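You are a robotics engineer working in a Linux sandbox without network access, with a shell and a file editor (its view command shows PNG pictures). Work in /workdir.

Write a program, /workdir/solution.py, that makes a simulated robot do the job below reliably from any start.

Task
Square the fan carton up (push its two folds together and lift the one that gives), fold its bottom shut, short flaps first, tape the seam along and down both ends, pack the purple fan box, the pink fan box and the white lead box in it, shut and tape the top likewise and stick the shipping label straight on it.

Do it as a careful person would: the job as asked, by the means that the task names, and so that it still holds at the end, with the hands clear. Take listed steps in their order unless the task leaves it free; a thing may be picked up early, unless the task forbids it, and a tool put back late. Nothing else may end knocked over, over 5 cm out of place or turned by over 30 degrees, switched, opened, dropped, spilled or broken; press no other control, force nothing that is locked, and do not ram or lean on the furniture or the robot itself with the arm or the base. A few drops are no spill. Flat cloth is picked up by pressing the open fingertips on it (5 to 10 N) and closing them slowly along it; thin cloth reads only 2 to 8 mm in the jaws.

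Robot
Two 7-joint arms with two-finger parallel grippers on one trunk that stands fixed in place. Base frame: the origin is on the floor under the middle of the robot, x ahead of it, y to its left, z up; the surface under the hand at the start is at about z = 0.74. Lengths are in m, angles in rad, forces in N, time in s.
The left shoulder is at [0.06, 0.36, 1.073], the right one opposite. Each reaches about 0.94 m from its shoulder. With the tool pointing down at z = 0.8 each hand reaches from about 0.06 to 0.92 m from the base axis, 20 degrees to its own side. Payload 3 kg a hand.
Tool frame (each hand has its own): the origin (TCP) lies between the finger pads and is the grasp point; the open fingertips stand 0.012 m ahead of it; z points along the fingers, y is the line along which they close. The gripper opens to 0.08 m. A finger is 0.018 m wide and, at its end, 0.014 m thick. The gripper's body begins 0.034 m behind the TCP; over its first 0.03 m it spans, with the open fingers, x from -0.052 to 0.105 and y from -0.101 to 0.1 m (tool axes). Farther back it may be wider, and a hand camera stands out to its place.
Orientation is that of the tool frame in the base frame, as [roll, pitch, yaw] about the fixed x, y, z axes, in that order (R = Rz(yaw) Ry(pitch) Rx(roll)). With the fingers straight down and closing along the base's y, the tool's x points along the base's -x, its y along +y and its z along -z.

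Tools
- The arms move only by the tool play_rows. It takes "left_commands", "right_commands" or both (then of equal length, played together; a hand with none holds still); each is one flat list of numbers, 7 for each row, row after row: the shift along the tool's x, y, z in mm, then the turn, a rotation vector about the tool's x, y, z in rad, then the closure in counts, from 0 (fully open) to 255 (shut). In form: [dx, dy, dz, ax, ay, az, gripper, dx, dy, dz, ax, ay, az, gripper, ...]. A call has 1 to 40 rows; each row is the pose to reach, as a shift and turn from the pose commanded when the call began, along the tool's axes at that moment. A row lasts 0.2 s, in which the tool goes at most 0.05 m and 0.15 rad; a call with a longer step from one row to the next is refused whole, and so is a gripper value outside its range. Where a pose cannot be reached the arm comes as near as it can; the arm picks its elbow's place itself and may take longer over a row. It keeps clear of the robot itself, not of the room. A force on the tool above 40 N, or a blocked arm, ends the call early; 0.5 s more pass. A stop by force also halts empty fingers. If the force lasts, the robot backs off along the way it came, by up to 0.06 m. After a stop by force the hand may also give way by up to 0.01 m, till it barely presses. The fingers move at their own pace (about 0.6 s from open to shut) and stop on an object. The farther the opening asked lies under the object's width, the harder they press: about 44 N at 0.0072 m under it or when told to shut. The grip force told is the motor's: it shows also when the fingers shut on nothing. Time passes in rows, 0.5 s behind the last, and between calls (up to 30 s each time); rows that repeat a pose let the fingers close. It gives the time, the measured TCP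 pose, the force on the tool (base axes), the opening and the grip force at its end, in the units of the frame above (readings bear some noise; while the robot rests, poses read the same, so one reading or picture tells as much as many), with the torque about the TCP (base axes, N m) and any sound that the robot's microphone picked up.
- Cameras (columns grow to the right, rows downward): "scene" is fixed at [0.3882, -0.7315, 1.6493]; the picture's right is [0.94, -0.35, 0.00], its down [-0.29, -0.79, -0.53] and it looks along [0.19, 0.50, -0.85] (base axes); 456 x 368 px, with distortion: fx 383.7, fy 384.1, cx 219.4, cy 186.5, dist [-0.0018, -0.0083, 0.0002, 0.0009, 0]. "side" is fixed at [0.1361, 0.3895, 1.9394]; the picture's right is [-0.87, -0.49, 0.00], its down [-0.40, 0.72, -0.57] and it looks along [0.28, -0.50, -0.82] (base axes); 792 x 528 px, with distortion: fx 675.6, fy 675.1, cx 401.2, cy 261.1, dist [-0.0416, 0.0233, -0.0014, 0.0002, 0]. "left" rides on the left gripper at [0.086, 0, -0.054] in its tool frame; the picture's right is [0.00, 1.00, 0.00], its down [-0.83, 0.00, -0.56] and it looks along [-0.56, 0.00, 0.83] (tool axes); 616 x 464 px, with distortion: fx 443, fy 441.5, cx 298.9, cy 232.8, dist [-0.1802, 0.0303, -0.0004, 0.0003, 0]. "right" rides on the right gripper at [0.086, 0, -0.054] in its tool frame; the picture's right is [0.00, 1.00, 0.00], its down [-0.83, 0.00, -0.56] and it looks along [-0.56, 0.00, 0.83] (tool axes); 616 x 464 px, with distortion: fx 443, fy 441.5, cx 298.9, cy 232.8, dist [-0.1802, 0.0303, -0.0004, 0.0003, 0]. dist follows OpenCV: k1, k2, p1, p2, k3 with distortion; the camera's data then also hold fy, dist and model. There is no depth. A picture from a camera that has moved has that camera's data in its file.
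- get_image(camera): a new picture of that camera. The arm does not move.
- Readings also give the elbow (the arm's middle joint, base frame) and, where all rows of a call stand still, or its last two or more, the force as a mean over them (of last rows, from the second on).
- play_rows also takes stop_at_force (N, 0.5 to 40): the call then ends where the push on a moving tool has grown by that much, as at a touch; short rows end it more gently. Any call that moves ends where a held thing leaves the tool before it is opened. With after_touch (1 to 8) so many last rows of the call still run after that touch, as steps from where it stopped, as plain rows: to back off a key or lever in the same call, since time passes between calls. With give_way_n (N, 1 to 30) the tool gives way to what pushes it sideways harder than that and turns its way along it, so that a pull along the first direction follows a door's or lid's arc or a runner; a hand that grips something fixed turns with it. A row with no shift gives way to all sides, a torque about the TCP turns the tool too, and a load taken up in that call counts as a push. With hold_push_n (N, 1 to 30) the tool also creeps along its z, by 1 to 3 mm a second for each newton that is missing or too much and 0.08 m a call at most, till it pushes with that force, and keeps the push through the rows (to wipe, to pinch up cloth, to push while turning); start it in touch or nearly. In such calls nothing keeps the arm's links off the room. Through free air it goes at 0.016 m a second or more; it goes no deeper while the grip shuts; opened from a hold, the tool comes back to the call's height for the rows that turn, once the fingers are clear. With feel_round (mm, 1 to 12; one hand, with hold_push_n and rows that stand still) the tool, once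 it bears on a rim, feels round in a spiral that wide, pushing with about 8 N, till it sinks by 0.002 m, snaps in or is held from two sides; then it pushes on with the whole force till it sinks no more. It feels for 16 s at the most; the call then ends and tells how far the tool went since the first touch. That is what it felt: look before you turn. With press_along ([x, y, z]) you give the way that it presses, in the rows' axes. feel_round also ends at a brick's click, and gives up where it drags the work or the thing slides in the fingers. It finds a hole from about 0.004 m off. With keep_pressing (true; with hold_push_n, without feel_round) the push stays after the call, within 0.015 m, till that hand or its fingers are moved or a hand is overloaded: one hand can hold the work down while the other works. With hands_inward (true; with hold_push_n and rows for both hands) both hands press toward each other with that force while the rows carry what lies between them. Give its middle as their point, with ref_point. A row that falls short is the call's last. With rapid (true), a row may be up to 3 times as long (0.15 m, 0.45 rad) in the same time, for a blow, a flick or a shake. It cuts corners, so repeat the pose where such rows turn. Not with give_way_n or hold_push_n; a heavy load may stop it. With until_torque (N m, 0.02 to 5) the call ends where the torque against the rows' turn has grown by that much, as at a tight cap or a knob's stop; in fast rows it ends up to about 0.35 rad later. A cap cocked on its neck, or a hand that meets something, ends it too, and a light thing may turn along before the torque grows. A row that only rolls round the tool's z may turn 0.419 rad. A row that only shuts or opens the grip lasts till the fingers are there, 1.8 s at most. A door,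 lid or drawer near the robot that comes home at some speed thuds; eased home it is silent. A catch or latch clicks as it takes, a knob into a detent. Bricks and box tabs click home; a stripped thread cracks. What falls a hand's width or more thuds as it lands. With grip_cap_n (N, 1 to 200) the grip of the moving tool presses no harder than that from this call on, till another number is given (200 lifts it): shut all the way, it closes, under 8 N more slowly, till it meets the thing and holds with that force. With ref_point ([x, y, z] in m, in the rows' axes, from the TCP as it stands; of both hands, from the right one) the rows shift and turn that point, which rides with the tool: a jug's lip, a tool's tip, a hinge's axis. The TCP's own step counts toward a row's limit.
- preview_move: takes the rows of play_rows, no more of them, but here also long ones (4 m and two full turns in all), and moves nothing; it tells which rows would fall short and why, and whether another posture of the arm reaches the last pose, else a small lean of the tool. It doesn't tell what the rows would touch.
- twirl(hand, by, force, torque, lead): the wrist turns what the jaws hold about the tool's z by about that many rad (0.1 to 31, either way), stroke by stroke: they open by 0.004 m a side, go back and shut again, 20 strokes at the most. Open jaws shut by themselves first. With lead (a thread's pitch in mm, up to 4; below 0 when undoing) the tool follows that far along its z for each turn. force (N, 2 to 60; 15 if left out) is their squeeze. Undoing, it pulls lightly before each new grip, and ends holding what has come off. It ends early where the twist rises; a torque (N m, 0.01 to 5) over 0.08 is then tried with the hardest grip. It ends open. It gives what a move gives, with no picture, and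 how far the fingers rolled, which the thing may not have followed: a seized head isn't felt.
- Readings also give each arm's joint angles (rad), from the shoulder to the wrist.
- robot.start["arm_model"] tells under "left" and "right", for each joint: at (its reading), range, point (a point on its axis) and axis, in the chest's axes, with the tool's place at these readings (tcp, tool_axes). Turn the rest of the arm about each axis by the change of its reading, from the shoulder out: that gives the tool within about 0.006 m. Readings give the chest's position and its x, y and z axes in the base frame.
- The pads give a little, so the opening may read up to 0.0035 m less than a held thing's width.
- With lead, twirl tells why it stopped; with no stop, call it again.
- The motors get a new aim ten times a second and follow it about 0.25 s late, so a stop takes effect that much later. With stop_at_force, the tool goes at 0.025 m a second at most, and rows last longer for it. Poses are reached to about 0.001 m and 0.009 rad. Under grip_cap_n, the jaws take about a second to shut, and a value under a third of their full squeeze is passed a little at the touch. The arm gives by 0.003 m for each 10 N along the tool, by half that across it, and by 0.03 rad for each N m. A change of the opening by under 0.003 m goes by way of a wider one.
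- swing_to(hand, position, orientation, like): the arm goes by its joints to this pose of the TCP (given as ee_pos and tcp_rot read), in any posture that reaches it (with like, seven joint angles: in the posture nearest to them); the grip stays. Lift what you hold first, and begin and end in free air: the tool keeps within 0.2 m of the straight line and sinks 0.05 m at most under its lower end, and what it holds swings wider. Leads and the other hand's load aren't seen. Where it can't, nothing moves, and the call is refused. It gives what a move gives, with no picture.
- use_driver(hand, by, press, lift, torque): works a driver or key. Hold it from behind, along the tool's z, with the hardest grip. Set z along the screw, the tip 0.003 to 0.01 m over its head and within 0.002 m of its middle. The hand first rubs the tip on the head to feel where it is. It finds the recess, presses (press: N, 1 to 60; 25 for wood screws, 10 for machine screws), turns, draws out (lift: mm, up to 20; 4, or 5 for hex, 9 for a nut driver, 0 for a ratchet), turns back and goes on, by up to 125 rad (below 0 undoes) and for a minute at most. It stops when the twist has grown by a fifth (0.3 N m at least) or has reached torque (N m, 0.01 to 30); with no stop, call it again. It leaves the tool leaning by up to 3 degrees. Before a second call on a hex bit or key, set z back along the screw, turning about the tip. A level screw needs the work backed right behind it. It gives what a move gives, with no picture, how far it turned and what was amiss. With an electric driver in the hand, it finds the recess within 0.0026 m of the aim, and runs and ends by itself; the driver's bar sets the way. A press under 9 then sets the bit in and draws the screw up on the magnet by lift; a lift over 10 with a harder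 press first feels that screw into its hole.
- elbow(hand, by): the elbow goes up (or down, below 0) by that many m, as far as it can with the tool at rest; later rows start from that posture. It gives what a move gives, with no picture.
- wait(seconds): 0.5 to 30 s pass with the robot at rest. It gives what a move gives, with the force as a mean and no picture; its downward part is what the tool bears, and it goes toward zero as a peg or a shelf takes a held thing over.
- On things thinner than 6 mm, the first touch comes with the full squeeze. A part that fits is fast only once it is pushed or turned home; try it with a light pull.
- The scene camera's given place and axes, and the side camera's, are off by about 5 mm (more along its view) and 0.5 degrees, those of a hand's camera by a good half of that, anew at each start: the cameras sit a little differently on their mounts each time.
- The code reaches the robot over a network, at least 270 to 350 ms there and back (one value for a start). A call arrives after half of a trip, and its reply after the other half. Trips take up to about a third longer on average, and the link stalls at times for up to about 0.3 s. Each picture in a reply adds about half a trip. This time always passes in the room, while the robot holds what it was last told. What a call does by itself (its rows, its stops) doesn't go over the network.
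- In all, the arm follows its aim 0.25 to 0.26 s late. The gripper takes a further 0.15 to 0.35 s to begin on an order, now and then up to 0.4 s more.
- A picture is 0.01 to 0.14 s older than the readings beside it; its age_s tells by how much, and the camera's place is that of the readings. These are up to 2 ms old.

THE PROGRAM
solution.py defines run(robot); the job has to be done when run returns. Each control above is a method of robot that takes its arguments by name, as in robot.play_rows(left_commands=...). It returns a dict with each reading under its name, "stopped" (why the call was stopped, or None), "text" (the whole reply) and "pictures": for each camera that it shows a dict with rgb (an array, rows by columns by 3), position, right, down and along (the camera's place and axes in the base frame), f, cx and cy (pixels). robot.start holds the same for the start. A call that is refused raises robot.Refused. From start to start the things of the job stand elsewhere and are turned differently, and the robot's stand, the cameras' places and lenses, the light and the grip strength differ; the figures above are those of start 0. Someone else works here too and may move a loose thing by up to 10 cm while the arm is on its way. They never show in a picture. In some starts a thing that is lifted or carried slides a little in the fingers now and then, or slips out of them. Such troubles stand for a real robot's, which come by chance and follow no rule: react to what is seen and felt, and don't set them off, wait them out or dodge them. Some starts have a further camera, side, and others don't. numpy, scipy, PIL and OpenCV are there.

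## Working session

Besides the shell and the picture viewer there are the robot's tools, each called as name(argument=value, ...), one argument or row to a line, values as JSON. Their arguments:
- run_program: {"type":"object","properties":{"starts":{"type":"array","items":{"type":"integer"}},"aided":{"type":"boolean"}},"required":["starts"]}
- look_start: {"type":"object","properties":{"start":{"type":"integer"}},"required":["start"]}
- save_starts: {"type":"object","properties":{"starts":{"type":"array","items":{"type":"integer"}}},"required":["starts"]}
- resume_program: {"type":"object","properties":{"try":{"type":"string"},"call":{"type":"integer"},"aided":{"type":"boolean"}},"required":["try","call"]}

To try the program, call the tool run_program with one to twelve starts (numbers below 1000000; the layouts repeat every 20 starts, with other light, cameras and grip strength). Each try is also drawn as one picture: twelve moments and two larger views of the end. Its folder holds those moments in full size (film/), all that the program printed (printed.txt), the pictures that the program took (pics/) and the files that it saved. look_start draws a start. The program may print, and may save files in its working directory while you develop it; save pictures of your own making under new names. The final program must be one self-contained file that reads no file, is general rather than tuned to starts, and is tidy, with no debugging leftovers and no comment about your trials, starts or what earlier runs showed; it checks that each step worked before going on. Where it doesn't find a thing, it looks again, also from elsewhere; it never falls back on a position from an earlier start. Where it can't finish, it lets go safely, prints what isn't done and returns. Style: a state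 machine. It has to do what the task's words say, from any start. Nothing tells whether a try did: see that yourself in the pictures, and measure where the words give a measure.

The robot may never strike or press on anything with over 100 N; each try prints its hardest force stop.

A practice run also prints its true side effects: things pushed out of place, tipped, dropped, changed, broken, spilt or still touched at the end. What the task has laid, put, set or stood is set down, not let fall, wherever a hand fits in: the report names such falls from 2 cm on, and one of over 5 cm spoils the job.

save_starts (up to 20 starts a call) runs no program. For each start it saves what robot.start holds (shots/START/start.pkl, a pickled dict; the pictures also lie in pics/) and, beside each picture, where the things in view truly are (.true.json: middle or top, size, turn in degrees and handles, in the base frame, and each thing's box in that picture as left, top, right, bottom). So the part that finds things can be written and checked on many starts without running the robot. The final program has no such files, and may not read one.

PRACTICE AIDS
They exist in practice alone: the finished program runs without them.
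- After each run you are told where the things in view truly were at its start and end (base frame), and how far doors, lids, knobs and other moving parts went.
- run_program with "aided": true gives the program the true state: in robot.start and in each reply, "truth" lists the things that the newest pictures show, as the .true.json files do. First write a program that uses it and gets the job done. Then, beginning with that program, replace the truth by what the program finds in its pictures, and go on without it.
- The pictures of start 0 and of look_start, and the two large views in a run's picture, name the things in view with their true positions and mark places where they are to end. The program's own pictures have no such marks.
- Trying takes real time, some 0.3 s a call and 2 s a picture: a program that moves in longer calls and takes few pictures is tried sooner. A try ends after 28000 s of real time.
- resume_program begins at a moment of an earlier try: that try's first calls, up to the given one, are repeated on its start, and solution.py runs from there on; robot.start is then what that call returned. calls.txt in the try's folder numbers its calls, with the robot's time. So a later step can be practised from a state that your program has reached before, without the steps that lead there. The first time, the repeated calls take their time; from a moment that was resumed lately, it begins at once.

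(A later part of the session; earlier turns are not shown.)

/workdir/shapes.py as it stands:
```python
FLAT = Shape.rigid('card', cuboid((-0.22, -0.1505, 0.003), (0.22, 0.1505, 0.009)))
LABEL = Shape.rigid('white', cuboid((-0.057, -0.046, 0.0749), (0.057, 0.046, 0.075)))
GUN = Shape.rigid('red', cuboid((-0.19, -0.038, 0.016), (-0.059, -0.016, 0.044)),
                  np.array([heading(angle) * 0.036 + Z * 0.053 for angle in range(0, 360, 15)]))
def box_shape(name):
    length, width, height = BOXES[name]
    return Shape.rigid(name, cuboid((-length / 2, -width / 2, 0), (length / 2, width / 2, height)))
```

View /workdir/v/a.jpg

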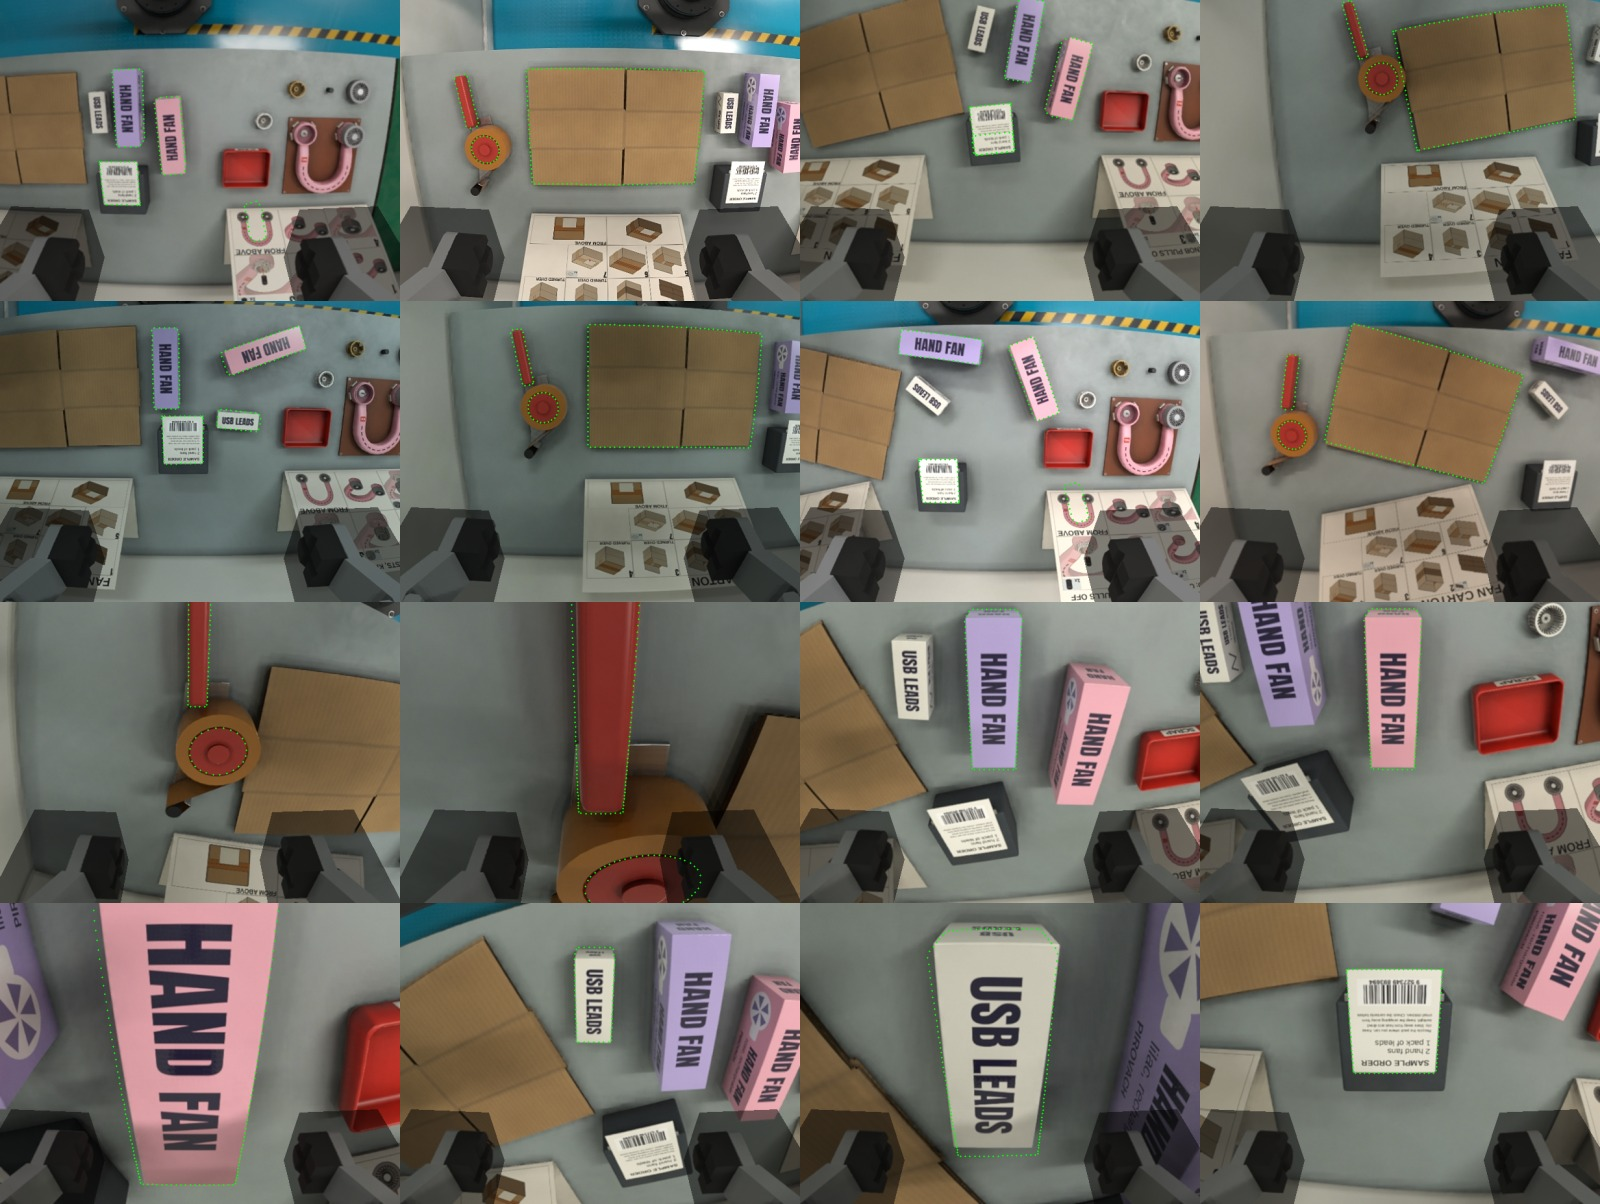

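```bash
cd /workdir && ls && wc -l core.py job.py sight.py shapes.py exp.py vt.py dev.py && cat core.py
```

```text
__pycache__
clear.py
core.py
dev.py
dl.py
drawlay.py
exp.py
exp_diamond.py
exp_foldb.py
exp_gun.py
exp_look.py
exp_old.py
exp_sq.py
exp_stand.py
fake.py
fakejob.py
ikfit.py
job.py
kin.py
layouts.py
lib0.py
logs.py
mk.sh
mont.py
pics
roller.py
runs
scan.py
scan.txt
scan_old.txt
shapes.py
shots
sight.py
solution.py
start0
t.py
trace.py
v
vt.py
  310 core.py
  400 job.py
  176 sight.py
    7 shapes.py
   25 exp.py
   33 vt.py
   49 dev.py
 1000 total
import cv2
import numpy as np
from scipy.spatial.transform import Rotation

# ---------------------------------------------------------------------------
# Geometry. Lengths are in metres, angles in degrees, poses are 4 x 4 matrices.
# ---------------------------------------------------------------------------

X, Y, Z = np.eye(3)
norm = np.linalg.norm
inv = np.linalg.inv


def cos(angle):
    return np.cos(np.radians(angle))


def sin(angle):
    return np.sin(np.radians(angle))


def unit(v):
    return np.asarray(v, float) / norm(v)


def heading(angle):
    """The level unit vector at this bearing."""
    return np.array([cos(angle), sin(angle), 0.0])


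def bearing(v):
    return np.degrees(np.arctan2(v[1], v[0]))


def wrap(angle, period=360):
    return (angle + period / 2) % period - period / 2


def off_segment(point, start, end):
    """Distance of a point from each of many line segments."""
    run = end - start
    share = np.clip(((point - start) * run).sum(-1) / (run * run).sum(-1), 0, 1)
    return norm(start + share[..., None] * run - point, axis=-1)


def rotation(axis, angle):
    return Rotation.from_rotvec(unit(axis) * np.radians(angle)).as_matrix()


def axes(along, side):
    """The orientation whose z is `along` and whose x lies towards `side`."""
    z = unit(along)
    x = unit(side - z * (side @ z))
    return np.column_stack([x, np.cross(z, x), z])


def leaning(side, angle, camera):
    """Fingers down, the camera towards `camera`, then the wrist leant over towards `side`."""
    return rotation(np.cross(Z, side), angle) @ axes(-Z, camera)


def pose(point=(0, 0, 0), turn=np.eye(3), at=(0, 0, 0)):
    """The pose with orientation `turn` that puts its own point `at` on `point`."""
    result = np.eye(4)
    result[:3, :3] = turn
    result[:3, 3] = np.asarray(point, float) - turn @ np.asarray(at, float)
    return result


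def shifted(p, by):
    return pose(p[:3, 3] + by, p[:3, :3])


def turned(p, axis, angle, about):
    return pose(about, rotation(axis, angle), about) @ p


def step_between(a, b):
    """Shift and rotation vector from pose a to pose b, in the axes of a."""
    return a[:3, :3].T @ (b[:3, 3] - a[:3, 3]), Rotation.from_matrix(a[:3, :3].T @ b[:3, :3]).as_rotvec()


def blend(a, b, share):
    shift, turn = step_between(a, b)
    return a @ pose(shift * share, Rotation.from_rotvec(turn * share).as_matrix())


def resample(paths, longest, widest):
    """Cut paths that are played together into equal numbers of small steps."""
    rows = [[] for _ in paths]
    for k in range(1, max(map(len, paths))):
        legs = [(path[min(k - 1, len(path) - 1)], path[min(k, len(path) - 1)]) for path in paths]
        steps = [step_between(*leg) for leg in legs]
        count = max(1, int(np.ceil(max(max(norm(d) / longest, norm(a) / widest) for d, a in steps) - 1e-6)))
        for row, leg in zip(rows, legs):
            row += [blend(*leg, i / count) for i in range(1, count + 1)]
    return rows


class Trouble(Exception):
    """A step did not work."""


# ---------------------------------------------------------------------------
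# The arms
# ---------------------------------------------------------------------------

HANDS = ('left', 'right')
TIP = 0.012                     # the fingertips, ahead of the tool's origin
FINGER_WIDTH, FINGER_THICKNESS = 0.018, 0.014
WIDE_OPEN = 0.08
WRIST, CAMERA = (0, 0, -0.207), (0.10, 0, -0.07)   # in the tool's frame
HOME = {'left': (0.46, 0.30, 1.33), 'right': (0.48, -0.46, 1.35)}   # of the wrists, where the hands are free to turn


class Arm:
    """Kinematics of one arm, worked for many postures at a time."""

    def __init__(self, start, hand):
        model = start['arm_model'][hand]
        chest = pose(start['chest position'], np.array(start['chest axes']).T)
        self.rest = np.array(model['at'])
        self.low, self.high = np.array(model['range']).T
        self.low[3] = 0.5       # the elbow is straight here
        self.points = np.array(model['point']) @ chest[:3, :3].T + chest[:3, 3]
        self.axes = np.array([unit(a) for a in np.array(model['axis']) @ chest[:3, :3].T])
        tool = np.array(model['tool_axes'])
        self.tool = chest @ pose(model['tcp'], axes(tool[2], tool[0]))
        self.skew = np.cross(np.eye(3), self.axes[:, None])
        self.shoulder = self.points[0]
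        self.overhang = CAMERA  # the point of the hand or its load that stands out most, in the tool's frame

    def chain(self, joints):
        """Tool position, tool orientation, joint points and joint axes of each posture."""
        change = (joints - self.rest)[..., None, None]
        turns = np.eye(3) + np.sin(change) * self.skew + (1 - np.cos(change)) * (self.skew @ self.skew)
        turn, shift = np.tile(np.eye(3), (len(joints), 1, 1)), 0
        points, directions = np.empty((2, len(joints), 7, 3))
        for i in range(7):
            points[:, i] = turn @ self.points[i] + shift
            directions[:, i] = turn @ self.axes[i]
            turn = turn @ turns[:, i]
            shift = points[:, i] - turn @ self.points[i]
        return turn @ self.tool[:3, 3] + shift, turn @ self.tool[:3, :3], points, directions

    def solve(self, joints, goal, rounds, moving=np.ones(7)):
        """Bring each posture to the pose with the least joint motion, as the robot does."""
        for _ in range(rounds):
            place, turn, points, directions = self.chain(joints)
            twist = Rotation.from_matrix(goal[:3, :3] @ turn.transpose(0, 2, 1)).as_rotvec()
            error = np.hstack([goal[:3, 3] - place, 0.3 * twist])
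            levers = np.dstack([np.cross(directions, place[:, None] - points), 0.3 * directions]) * moving[:, None]
            square = levers.transpose(0, 2, 1) @ levers + 1e-4 * np.eye(6)
            change = (levers @ np.linalg.solve(square, error[..., None]))[..., 0]
            change /= np.maximum(1, np.abs(change).max(1, keepdims=True) / 0.5)
            joints = np.clip(joints + change, self.low, self.high)
        return joints, norm(error, axis=1), points, directions

    def best_posture(self, path, avoid):
        """The posture at the first pose from which the whole path runs best, and the strain of it.

        Strain grows as joints near their ends, as the elbow sinks, and as it nears the points to avoid.
        """
        seeds = np.array([[0, 0.2, swivel, 2, twist, 1.2, roll] for swivel in np.linspace(-1.8, 1.8, 13)
                          for twist in (-2, -0.7, 0.7, 2) for roll in (-2.6, -0.8, 1)])
        first, error, _, _ = self.solve(seeds, path[0], 25, moving=np.array([1, 1, 0, 1, 1, 1, 1]))
        first = first[error < 1e-3]
        if not len(first):
            return None, np.inf
        joints = first = first[np.unique(first.round(1), axis=0, return_index=True)[1]]
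        worst = np.zeros((5, len(first)))
        for goal in resample([path], 0.04, 0.2)[0]:
            joints, error, points, directions = self.solve(joints, goal, 3)
            margin = np.minimum(joints - self.low, self.high - joints).min(1)
            elbow, wrist = points[:, 3], points[:, 4]
            links = np.stack([(self.shoulder + elbow) / 2, elbow, (2 * elbow + wrist) / 3], axis=1)
            room = norm(links[:, :, None] - avoid, axis=3).min((1, 2))
            tip = (goal @ [*self.overhang, 1])[:3]
            own_room = np.minimum(off_segment(tip, self.shoulder, points[:, 2]),
                                  off_segment(tip, *(self.shoulder + end * directions[:, 1] for end in (-0.085, 0.085))))
            worst = np.maximum(worst, [1 - margin / 0.45, error / 0.004, (0.26 - room) / 0.10, (0.14 - own_room) / 0.03,
                                       (self.shoulder[2] + 0.12 - elbow[:, 2]) / 0.2])
        strain = (worst ** 2).sum(0) + 0.03 * first[:, 2] ** 2 + 0.01 * first[:, 4] ** 2
        return first[np.argmin(strain)], strain.min()


class Hands:
    """Both hands: what they were last told, what they read, and the moves that the job is made of."""

    def __init__(self, robot):
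        self.robot = robot
        self.reply = robot.start
        self.arms = {hand: Arm(robot.start, hand) for hand in HANDS}
        self.aim = {hand: self.measured(hand) for hand in HANDS}
        self.opening = {hand: self.gap(hand) for hand in HANDS}

    def measured(self, hand):
        turn = Rotation.from_euler('xyz', self.reply[hand + '_tcp_rot']).as_matrix()
        return pose(self.reply[hand + '_ee_pos'], turn)

    def force(self, hand):
        return np.array(self.reply[hand + '_force'])

    def torque(self, hand):
        return np.array(self.reply[hand + '_moment'])

    def gap(self, hand):
        return self.reply[hand + '_finger_gap']

    def wait(self, seconds):
        self.reply = self.robot.wait(seconds=seconds)

    def move(self, left=None, right=None, speed=0.2, spin=0.65, dwell=0, **options):
        """Take either hand or both through a pose or a list of poses. Tells whether a touch ended it."""
        goals = {hand: path for hand, path in zip(HANDS, (left, right)) if path is not None}
        paths = [[self.aim[hand]] + (path if isinstance(path, list) else [path]) for hand, path in goals.items()]
        rows = [row + row[-1:] * dwell for row in resample(paths, speed * 0.2, spin * 0.2)]
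        for first in range(0, len(rows[0]), 40):
            if self._play({hand: row[first:first + 40] for hand, row in zip(goals, rows)}, options):
                return True
        return False

    def _play(self, rows, options):
        commands = {}
        for hand, poses in rows.items():
            closure = round(255 * float(np.clip(1 - self.opening[hand] / WIDE_OPEN, 0, 1)))
            steps = [step_between(self.aim[hand], p) for p in poses]
            commands[hand + '_commands'] = [float(v) for d, a in steps for v in (*(d * 1000), *a, closure)]
        self.reply = self.robot.play_rows(**commands, **options)
        stopped, text = self.reply['stopped'], self.reply['text']
        touched = bool(stopped) and 'as much as was asked' in text
        for hand, poses in rows.items():
            if touched:
                way = poses[-1][:3, 3] - self.aim[hand][:3, 3]
                gone = (self.measured(hand)[:3, 3] - self.aim[hand][:3, 3]) @ way / max(way @ way, 1e-9)
                self.aim[hand] = blend(self.aim[hand], poses[-1], gone)
            else:
                self.aim[hand] = poses[-1]
        if stopped:
            self.settle(*(set(HANDS) - set(rows)))
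        if (stopped and not touched) or 'out of reach' in text or 'leant' in text:
            self.settle(*(HANDS if 'is now the measured one' in text else rows))
            raise Trouble('a move was cut short: %s' % (stopped or 'out of reach'))
        return touched

    def settle(self, *hands):
        """Count further moves from where the hands really are."""
        for hand in hands:
            self.aim[hand] = self.measured(hand)

    def shift(self, left=None, right=None, **options):
        """Move either hand or both by a vector."""
        goals = {hand: shifted(self.aim[hand], by) for hand, by in zip(HANDS, (left, right)) if by is not None}
        return self.move(**goals, **options)

    def touch(self, force, left=None, right=None):
        """Move on by a vector, at the most, until something is met. Tells whether it was."""
        return self.shift(left, right, speed=0.02, stop_at_force=force)

    def bear(self, hand, way, force, reach, push=None, stiffness=2500):
        """Go on along `way` till the hand pushes with this force; the other hand keeps its own push meanwhile."""
        gone = 0
        while gone < reach:
            missing = force - (push() if push else -self.force(hand) @ way)
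            if missing < 0.12 * force:
                return gone
            step = min(missing / stiffness, reach - gone + 1e-4)
            self.shift(**{hand: way * step}, speed=0.03, dwell=2)
            gone += step
        raise Trouble('the %s hand found nothing to press on' % hand)

    def grip(self, left=None, right=None, **options):
        """Set the opening of either hand or both, standing still."""
        hands = {hand: gap for hand, gap in zip(HANDS, (left, right)) if gap is not None}
        self.opening.update(hands)
        self.move(**{hand: self.aim[hand] for hand in hands}, dwell=2, **options)

    def round_trip(self, hand, path):
        return [pose(HOME[hand], path[0][:3, :3], WRIST), *path, pose(HOME[hand], path[-1][:3, :3], WRIST)]

    def plan(self, clear_of=(), **paths):
        """For each hand: its way from home along its path and back, the posture to begin in, and the strain."""
        plans = {}
        for hand, path in paths.items():
            other, = set(HANDS) - {hand}
            avoid = [p[:3, 3] - back * p[:3, 2] for p in paths.get(other, [self.aim[other], *clear_of]) for back in (0.06, 0.22)]
            trip = self.round_trip(hand, path)
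            plans[hand] = (trip, *self.arms[hand].best_posture(trip, np.array(avoid)))
        return plans

    def go_home(self, *hands):
        self.move(**{hand: pose(HOME[hand], self.aim[hand][:3, :3], WRIST) for hand in hands})

    def prepare(self, clear_of=(), **paths):
        """By way of home, bring each hand to the first pose of its path, in a posture that suits all of it."""
        self.go_home(*paths)
        for hand, (trip, posture, _) in self.plan(clear_of, **paths).items():
            self.swing(hand, trip[0], posture)
        self.move(**{hand: path[0] for hand, path in paths.items()})
        self.settle(*paths)

    def swing(self, hand, goal, posture):
        if posture is None:
            raise Trouble('the %s arm has no posture for its next step' % hand)
        angles = (Rotation.from_rotvec([1e-4, 2e-4, 0]) * Rotation.from_matrix(goal[:3, :3])).as_euler('xyz')
        self.reply = self.robot.swing_to(hand=hand, position=goal[:3, 3].tolist(), orientation=angles.tolist(),
                                         like=posture.tolist())
        self.settle(hand)
        if self.reply['stopped']:
            raise Trouble('a swing was cut short: %s' % self.reply['stopped'])
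```

```bash
cd /workdir && cat job.py
```

```text
# ---------------------------------------------------------------------------
# The things of the job
# ---------------------------------------------------------------------------

LENGTH, WIDTH = 0.24, 0.20      # of the carton's panels
HALF_LENGTH, HALF_WIDTH = 0.1218, 0.1018    # from its middle to the middle of the card
CARD = 0.0035
OUTER_LENGTH, OUTER_WIDTH = HALF_LENGTH + CARD / 2, HALF_WIDTH + CARD / 2
WALL, FLAP = 0.094, 0.10        # between the short flaps' hinges; from hinge to tip
RIM_UPSIDE_DOWN, RIM_UPRIGHT = 0.198, 0.0998    # height of the short flaps' hinges
LONG_HINGE = 0.004              # the long flaps' hinges, over those of the short ones
ROLLER = 0.0135                 # radius of the tape gun's roller
ROLLER_FROM_ROLL = np.array([0.107, -0.060, 0])
GUN_GRIP = pose((-0.182, 0.033, 0), np.diag([-1.0, 1, -1]))     # the tool, in the roller's frame
HANDLE_END = (0.115, 0, 0)      # in the tool's frame
TAPE_DOWN = 0.06                # how far the tape goes down each end
FIRST_LEAN = -15                # the gun leans ahead by this much from the start
END_LEAN = -43                  # the gun leans ahead by this much to keep its blade off the last wall
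BOXES = {'purple': (0.178, 0.054, 0.076), 'pink': (0.178, 0.054, 0.076), 'white': (0.10, 0.04, 0.04)}


class Carton:
    """A standing carton. `end` points along the seam towards the robot, `side` across it to the right."""

    def __init__(self, middle, direction, rim, corner=90):
        self.middle, self.direction, self.rim, self.corner = np.array(middle), direction, rim, corner
        self.end, self.side = heading(direction), heading(direction + corner)

    def point(self, along, across, up):
        """A point by its distances from the middle of the rim."""
        return self.middle + along * self.end + across * self.side + (self.rim + up) * Z


def fingertip_on(point, normal, turn, half_span=FINGER_THICKNESS):
    """The pose in which the fingertips just touch a plane, right over a point of it."""
    standoff = FINGER_WIDTH / 2 * abs(normal @ turn[:, 0]) + half_span * abs(normal @ turn[:, 1])
    return pose(point + normal * standoff, turn, at=(0, 0, TIP))


def flap_face(hinge, inward, angle, radius):
    """A point on the outer face of a flap that is folded in by `angle`, and that face's normal."""
    normal = sin(angle) * Z - cos(angle) * inward
    return hinge + radius * (sin(angle) * inward + cos(angle) * Z) + normal * CARD / 2, normal


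def raking(hinge, inward, angle, radius, turn):
    """An open, upright hand that straddles a flap, with the edge of its outer pad on it."""
    outer = -np.sign(turn[:, 1] @ inward) * WIDE_OPEN / 2
    return pose(flap_face(hinge, inward, angle, radius)[0], turn, at=(0, outer, TIP))


def require(condition, complaint):
    if not condition:
        raise Trouble(complaint)


class Job:
    def __init__(self, robot):
        self.hands = Hands(robot)
        self.eyes = Eyes(robot, self.hands)

    # ----- squaring up -----

    def fold_poses(self, corner, squeeze):
        """Both hands at the folds of the carton, which is opened by `corner` and stands on its lowest edge."""
        middle, right = self.flat
        front = np.degrees(np.arctan2(WIDTH * sin(corner), LENGTH + WIDTH * cos(corner)))
        front *= np.interp(corner, [24, 70], [0, 1])
        end = corner - front
        margin = 0.002 * sin(corner / 2) - squeeze
        foot = middle + right * LENGTH / 2
        left_fold = foot - right * (LENGTH * cos(front) + margin + np.interp(corner, [24, 50], [0.0015, 0]))
        right_fold = foot + right * (WIDTH * cos(end) + margin)
        return (left_fold + Z * (LENGTH * sin(front) + 0.003), np.interp(end, [24, 45, 80], [-16, 5, 50]),
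                right_fold + Z * (WIDTH * sin(end) + np.interp(corner, [24, 90], [-0.002, 0.002])), front - 12)

    def fold_grips(self, left_fold, left_lean, right_fold, right_lean):
        right = self.flat[1]
        edge = (-FINGER_WIDTH / 2, 0, TIP)
        return (pose(left_fold, leaning(-right, left_lean, -right), edge),
                pose(right_fold, leaning(right, right_lean, right), edge))

    def stand_up(self):
        hands, right = self.hands, self.flat[1]

        def both(*stages):
            return dict(zip(HANDS, map(list, zip(*stages))))

        def opened(*stages):
            return both(*[self.fold_grips(*self.fold_poses(*stage)) for stage in stages])

        beside = opened((2, -0.009))
        pushed = opened((2, 0.0115))
        started = opened((4, 0.0115), (7, 0.010), (12, 0.005), (17, 0.003), (24, 0.002))
        raised = opened(*[(corner, 0) for corner in np.linspace(30, 132, 18)], (135, 0.003))
        left_fold, left_lean, right_fold, right_lean = self.fold_poses(135, 0.003)
        levelled = both(*[self.fold_grips(left_fold + Z * 0.07 * s, left_lean + (90 - left_lean) * s,
                                          right_fold + Z * 0.07 * s, right_lean + (90 - right_lean) * s)
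                          for s in (0.25, 0.5, 0.75, 1)])
        axle = (left_fold + right_fold) / 2 + Z * 0.07
        spot, across = self.first_spot
        carry = (spot - axle) * [1, 1, 0]
        swivel = wrap(bearing(across) - bearing(right))
        rolled = {hand: [shifted(turned(turned(levelled[hand][-1], right, -90 * s, axle), Z, swivel * s, axle), carry * s)
                         for s in np.linspace(0, 1, 7)[1:]] for hand in HANDS}
        lowered = {hand: [shifted(rolled[hand][-1], Z * (spot[2] + 0.16 - axle[2]))] for hand in HANDS}
        hover = {hand: [shifted(beside[hand][0], Z * 0.12)] for hand in HANDS}
        stages = (hover, beside, started, raised, levelled, rolled, lowered)
        hands.opening.update(left=0.04, right=0.04)
        hands.prepare(**{hand: [p for stage in stages for p in stage[hand]] for hand in HANDS})
        hands.move(**beside, speed=0.1)
        hands.move(**pushed, speed=0.02, dwell=2)
        hands.move(**started, speed=0.04)
        hands.move(**raised, speed=0.06, dwell=2)
        hands.move(**levelled, speed=0.06, spin=0.4)
        hands.move(**rolled, speed=0.08, spin=0.4)
        hands.move(**lowered, speed=0.06)
        hands.touch(2, left=-Z * 0.016, right=-Z * 0.016)
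        hands.shift(left=-across * 0.035 + Z * 0.01, right=across * 0.035 + Z * 0.01, speed=0.025)
        hands.shift(left=-across * 0.04 + Z * 0.03, right=across * 0.04 + Z * 0.03, speed=0.04)
        hands.shift(left=-across * 0.03 + Z * 0.05, right=across * 0.03 + Z * 0.05)
        self.carton = Carton(spot, bearing(across) - 47, RIM_UPSIDE_DOWN, 112)

    def flap_pinches(self, carton, lift=0):
        """Both hands on the tips of the long flaps."""
        height = LONG_HINGE + FLAP - 0.025 + lift
        turn = axes(-Z, carton.end)
        return dict(left=pose(carton.point(-0.08, -HALF_WIDTH, height), turn, (0, 0, TIP)),
                    right=pose(carton.point(0.08, HALF_WIDTH, height), turn, (0, 0, TIP)))

    def square(self):
        hands, station = self.hands, self.station
        carton = self.eyes.standing_carton(self.carton)
        turn = wrap(station.direction - carton.direction)
        way = [self.flap_pinches(Carton(carton.middle + (station.middle - carton.middle) * s, carton.direction + turn * s,
                                        carton.rim, carton.corner + (90 - carton.corner) * s), 0.01)
               for s in np.linspace(0, 1, 7)]
        stages = [self.flap_pinches(carton, 0.05), self.flap_pinches(carton), *way, self.flap_pinches(station)]
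        hands.opening.update(left=0.05, right=0.05)
        hands.prepare(**{hand: [stage[hand] for stage in stages] for hand in HANDS})
        hands.move(**stages[1], speed=0.1)
        hands.grip(left=0, right=0)
        hands.move(**{hand: [stage[hand] for stage in way] for hand in HANDS}, speed=0.08, spin=0.35, dwell=3)
        hands.move(**stages[-1], speed=0.04)
        hands.grip(left=0.04, right=0.04)
        hands.shift(left=Z * 0.04, right=Z * 0.04)
        self.carton = station

    # ----- folding -----

    def fold(self):
        hands = self.hands
        c = self.carton = self.eyes.standing_carton(self.carton)

        def poking(hinge, inward, angle, radius, aslant, lean, away=0):
            """Shut fingers on a flap. The hand lies over the near left corner, its narrow side up."""
            point, normal = flap_face(hinge, inward, angle, radius)
            behind = heading(c.direction - aslant)
            return fingertip_on(point + normal * away, normal, leaning(behind, lean, np.cross(behind, Z)))

        near_hinge = c.point(HALF_LENGTH, -0.03, 0)
        near_flap = [poking(near_hinge, -c.end, 0, 0.05, 37, 64, 0.03)]
        near_flap += [poking(near_hinge, -c.end, angle, np.interp(angle, [0, 90], [0.045, 0.027]), 37, 64)
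                      for angle in (0, 15, 30, 45, 60, 75, 85, 92)]

        holder = axes(-Z, -c.side)
        far_hinge = c.point(-HALF_LENGTH, 0.025, 0)
        anchor = pose(far_hinge + Z * 0.076, holder, (0, 0, TIP))
        far_flap = [raking(far_hinge, c.end, angle, 0.074, holder) for angle in (0, 15, 30, 45, 60, 75, 88, 98)]
        leant = turned(far_flap[-1], c.end, -20, c.point(0, 0.025 + FINGER_WIDTH / 2, 0))

        left_hinge = c.point(0.098, -HALF_WIDTH, LONG_HINGE)
        left_flap = [poking(left_hinge, c.side, 0, 0.068, 45, 58, 0.03)]
        left_flap += [poking(left_hinge, c.side, angle, 0.068, 45, np.interp(angle, [0, 90], [58, 40]))
                      for angle in (0, 15, 30, 45, 60, 75, 90)]
        round_the_corner = [shifted(near_flap[-1], Z * 0.015 + c.end * 0.055), shifted(left_flap[0], c.end * 0.05)]

        rake = axes(-Z, c.end)
        right_hinge = c.point(-0.085, HALF_WIDTH, LONG_HINGE)
        right_flap = [raking(right_hinge, -c.side, angle, np.interp(angle, [0, 45, 90], [0.075, 0.07, HALF_WIDTH - 0.04]), rake)
                      for angle in (0, 15, 30, 45, 60, 75, 85, 90)]
        over_the_top = [shifted(leant, Z * 0.02), shifted(far_flap[-1], Z * 0.125 + c.side * 0.03),
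                        shifted(right_flap[0], Z * 0.05 + c.side * 0.03), shifted(right_flap[0], c.side * 0.03)]
        straddle, aside = self.holds()

        hands.opening.update(left=0, right=0.05)
        hands.prepare(left=[shifted(near_flap[0], -c.side * 0.06 + Z * 0.08), *near_flap, *round_the_corner, *left_flap],
                      right=[shifted(anchor, Z * 0.05), anchor, *far_flap, leant, *over_the_top, *right_flap])
        hands.move(right=anchor, speed=0.1)
        hands.grip(right=0)
        hands.move(left=near_flap[0])
        hands.move(left=near_flap, speed=0.05)
        hands.grip(right=WIDE_OPEN)
        hands.move(right=far_flap, speed=0.07)
        hands.move(left=round_the_corner + left_flap[:1], right=leant, speed=0.12)
        hands.move(left=left_flap, speed=0.06)
        hands.move(right=over_the_top, speed=0.15)
        hands.move(right=right_flap, speed=0.07)
        hands.shift(right=-Z * 0.002, speed=0.02)
        hands.shift(left=Z * 0.04 - c.side * 0.04)
        hands.opening['left'] = WIDE_OPEN
        hands.prepare(left=[straddle @ pose(-Z * 0.11), straddle, aside], clear_of=self.tape_path())
        hands.move(left=shifted(straddle, Z * 0.012), speed=0.12)
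        hands.move(left=shifted(straddle, -Z * 0.002), speed=0.04, dwell=2)
        hands.shift(right=Z * 0.05, dwell=2)
        hands.bear('left', -Z, 13, 0.012)
        self.carton = self.eyes.standing_carton(c)

    def holds(self):
        """The left hand's open fingertips on both long flaps, and on the left one beside the tape's way."""
        c = self.carton
        aslant = heading(c.direction - 45)
        return [fingertip_on(c.point(along, across, LONG_HINGE + CARD / 2), Z, leaning(side, lean, side), 0.054)
                for along, across, side, lean in ((0.075, 0, aslant, 38), (0.04, -0.07, -c.side, 35))]

    # ----- taping -----

    def gun_pose(self, along, up, lean):
        """The tool, when the roller is at this place on the seam and the handle leans back by `lean`."""
        c = self.carton
        return pose(c.point(along, 0, LONG_HINGE + CARD / 2 + up), rotation(c.side, -lean) @ axes(c.side, -Z)) @ GUN_GRIP

    def tape_path(self):
        out = OUTER_LENGTH + ROLLER
        stages = ((-out - 0.015, 0.04, FIRST_LEAN), (-out - 0.015, -TAPE_DOWN, FIRST_LEAN), (-out, 0, FIRST_LEAN),
                  (-0.02, ROLLER, FIRST_LEAN), (OUTER_LENGTH, ROLLER, -30), (out, -0.015, END_LEAN), (out, -TAPE_DOWN, END_LEAN),
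                  (out + 0.01, -0.05, -20), (out + 0.03, 0.06, -10))
        return [self.gun_pose(*stage) for stage in stages]

    def roll_along(self, stages, inward, force, stiffness, push):
        """Roll the tape on through these stages with a steady push. Tells how far inward the surface lay."""
        hands, depth = self.hands, 0
        for stage in stages:
            hands.move(right=shifted(self.gun_pose(*stage), inward * depth), speed=0.04, spin=0.3, dwell=2)
            depth += hands.bear('right', inward, force, 0.025, push, stiffness)
        return depth

    def roll_on_wall(self, along, heights, lean):
        """Push the roller on an end wall, and roll it through these heights. The wrist's torque tells the push."""
        hands, c = self.hands, self.carton
        inward = -np.sign(along) * c.end
        hands.move(right=self.gun_pose(along, heights[0], lean), speed=0.04, spin=0.3, dwell=2)
        lever = np.cross((hands.aim['right'] @ inv(GUN_GRIP))[:3, 3] - hands.aim['right'][:3, 3], -inward)
        idle = hands.torque('right')
        return self.roll_along([(along, up, lean) for up in heights], inward, 4.8, 900,
                               lambda: (hands.torque('right') - idle) @ lever / (lever @ lever))

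    def fetch_gun(self):
        hands = self.hands
        roll, direction = self.eyes.gun()
        turn = axes(Z, heading(direction))
        self.gun_grip = grip = pose(roll + turn @ ROLLER_FROM_ROLL, turn) @ GUN_GRIP
        hands.opening['right'] = 0.052
        hands.prepare(right=[shifted(grip, Z * 0.08), grip])
        hands.move(right=grip, speed=0.1)
        hands.grip(right=0)
        hands.shift(right=Z * 0.08, speed=0.08)
        hands.arms['right'].overhang = HANDLE_END

    def tape(self):
        hands, c = self.hands, self.carton
        path = self.tape_path()
        hands.prepare(right=path)
        hands.move(right=path[1], speed=0.08, dwell=3)
        weight = hands.force('right')[2]
        out = OUTER_LENGTH + ROLLER
        depth = self.roll_on_wall(-out - 0.008, (-TAPE_DOWN, -0.04, -0.018), FIRST_LEAN)
        ahead = depth - 0.008 - 0.007
        hands.move(right=[self.gun_pose(ahead - out + 0.007, 0, FIRST_LEAN), self.gun_pose(ahead - out + 0.010, 0.012, FIRST_LEAN)], speed=0.03)

        def roll_on_top(*stages):
            self.roll_along([(ahead + along, ROLLER - self.sunk, lean) for along, lean in stages], -Z, 8, 2500,
                            lambda: hands.force('right')[2] - weight)

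        self.sunk = 0
        roll_on_top((-OUTER_LENGTH + 0.005, FIRST_LEAN), (-0.07, FIRST_LEAN), (-0.02, FIRST_LEAN))
        self.sunk = (self.gun_pose(0, ROLLER, FIRST_LEAN) - hands.aim['right'])[2, 3]
        aside = self.holds()[1]
        hands.move(left=[shifted(hands.aim['left'], Z * 0.03), shifted(aside, Z * 0.03), aside], dwell=2)
        hands.bear('left', -Z, 14, 0.012)
        roll_on_top((0.05, -18), (OUTER_LENGTH - 0.008, -28))
        hands.move(right=[self.gun_pose(ahead + OUTER_LENGTH + 0.014, 0.011, -36),
                          self.gun_pose(ahead + out + 0.007, -0.003, END_LEAN)], speed=0.03, spin=0.3)
        self.roll_on_wall(ahead + out + 0.007, (-0.016, -0.038, -TAPE_DOWN), END_LEAN)
        for l in (-35,-28,-20): hands.move(right=self.gun_pose(ahead + out +.003, -0.05, l), speed=0.04, spin=0.3, dwell=2)
        hands.move(right=path[-2:], speed=0.1)
        hands.shift(left=Z * 0.04)

    def return_gun(self):
        hands, grip = self.hands, self.gun_grip
        hands.prepare(right=[shifted(grip, Z * 0.08), grip])
        hands.move(right=shifted(grip, Z * 0.008), speed=0.1)
        hands.touch(5, right=-Z * 0.016)
        hands.grip(right=0.052)
        hands.arms['right'].overhang = CAMERA
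        hands.shift(right=Z * 0.08)

    # ----- turning over -----

    def turn_over(self):
        hands, c, goal = self.hands, self.carton, self.packing_place
        sides = {'left': -1, 'right': 1}
        grip_height = 0.018 - WALL

        def clamp(middle, across, roll, pitch, gap):
            """Open fingertips on both long walls, rolled about the line between them, the wrists raised by `pitch`."""
            poses = {}
            for hand, sign in sides.items():
                flat = pose(middle + sign * across * (OUTER_WIDTH + gap), rotation(across, roll) @ axes(-sign * across, -Z), (0, 0, TIP))
                edge = flat[:3, 3] + flat[:3, 2] * TIP + Z * FINGER_WIDTH / 2
                poses[hand] = turned(flat, np.cross(sign * across, Z), pitch, edge)
            return poses

        start, end = c.point(0, 0, grip_height), goal.point(0, 0, -WALL - grip_height)
        squeeze = -0.003
        turn = wrap(goal.direction - c.direction)
        high = Z * 0.965

        def aloft(share):
            return (start + (end - start) * share) * [1, 1, 0] + high

        approach = [clamp(start + Z * 0.13, c.side, 0, 40, 0.02), clamp(start, c.side, 0, 40, 0.02)]
        clamped = [clamp(start, c.side, 0, 40, squeeze)]
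        lifted = [clamp(start + (aloft(0) - start) * s, c.side, 0, 40 * (1 - s * s), squeeze) for s in np.linspace(0, 1, 7)[1:]]
        rolled = [clamp(aloft(s), heading(c.direction + 90 + turn * s), -180 * s, 0, squeeze) for s in np.linspace(0, 1, 13)[1:]]
        lowered = [clamp(aloft(1) + (end + Z * 0.008 - aloft(1)) * s, goal.side, -180, 31 * min(1, 2 * s), squeeze)
                   for s in np.linspace(0, 1, 7)[1:]]
        released = [clamp(end, goal.side, -180, 31, 0.012), clamp(end + Z * 0.03, goal.side, -180, 31, 0.03),
                    clamp(end + Z * 0.16, goal.side, -180, 31, 0.05)]

        def both(*stages):
            return {hand: [poses[hand] for stage in stages for poses in stage] for hand in HANDS}

        hands.opening.update(left=WIDE_OPEN, right=WIDE_OPEN)
        hands.prepare(**both(approach, clamped, lifted, rolled, lowered, released))
        hands.move(**both(approach), speed=0.12)
        hands.move(**both(clamped), speed=0.025, dwell=2)
        hands.move(**both(lifted), speed=0.07, spin=0.4)
        hands.move(**both(rolled), speed=0.07, spin=0.5)
        hands.move(**both(lowered), speed=0.07, spin=0.4)
        hands.touch(3, left=-Z * 0.016, right=-Z * 0.016)
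        hands.move(**both(released), speed=0.08)
        self.carton = goal

    # ----- packing -----

    def pack(self, name, towards):
        """Put a box in the carton, across it. A fan box is then pushed towards one end (+1 near, -1 far)."""
        hands = self.hands
        length, width, height = BOXES[name]
        c = self.carton = self.eyes.standing_carton(self.carton)
        middle, direction = self.eyes.box(name)
        direction = 140 + wrap(direction - 140, 180)
        depth = 0.022 if towards else 0.014
        hold = (min(0.02, length / 5), 0, TIP)
        pick = pose(middle + Z * (height - depth), axes(-Z, heading(direction)), hold)
        square = axes(-Z, -c.side)
        floor = CARD / 2 - WALL
        over = pose(c.point(0, 0, FLAP + 0.025 + height - depth), square, hold)
        lifted = shifted(pick, Z * (over[2, 3] - pick[2, 3]))
        rest = max(height - depth, BOXES['pink'][2] - 0.043)
        put = pose(c.point(0.009 * towards, 0, floor + rest), square, hold)
        push = self.push_path(towards) if towards else []
        hands.opening['left'] = width + 0.012
        hands.prepare(left=[lifted, pick, lifted, over, put, *push, over])
        hands.move(left=shifted(pick, Z * 0.03))
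        hands.move(left=pick, speed=0.05)
        hands.grip(left=0)
        hands.move(left=[lifted, over], speed=0.15)
        hands.move(left=shifted(put, Z * 0.012 - c.end * 0.009 * towards), speed=0.06)
        hands.move(left=shifted(put, Z * 0.008), speed=0.04, dwell=1)
        hands.touch(3, left=-Z * (0.012 if towards else 0.008))
        hands.grip(left=width + 0.012)
        hands.move(left=shifted(put, Z * (depth + 0.008) - c.end * 0.009 * towards), speed=0.06)
        if towards:
            hands.grip(left=0)
            hands.move(left=push[:-3], speed=0.06)
            hands.move(left=push[-3], speed=0.03)
            hands.move(left=push[-2], speed=0.04)
            hands.opening['left'] = 0.04
            hands.move(left=push[-2], dwell=1)
            hands.grip(left=0.074)
            hands.opening['left'] = 0.03
            hands.move(left=push[-1], speed=0.04, dwell=1)
        hands.move(left=over, speed=0.12)

    def push_path(self, towards):
        """Shut fingers push a fan box aside, the hand turned to fit; then it turns square, to push on by opening."""
        c = self.carton
        top = CARD / 2 - WALL + BOXES['pink'][2]

        def inside(along, across, up, yaw):
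            camera = -c.side * cos(yaw) + c.end * towards * sin(yaw)
            return pose(c.point(along * towards, across, top + up), axes(-Z, camera), (0, 0, TIP))

        return [inside(0, 0.016, 0.010, 15), inside(-0.005, 0.004, 0.010, 35), inside(-0.015, 0, 0.010, 52),
                inside(-0.038, 0, 0.010, 52), inside(-0.038, 0, -0.016, 52), inside(0.010, 0, -0.016, 52),
                inside(0.006, 0.018, -0.016, 0), inside(0, 0.018, -0.016, 0)]
```

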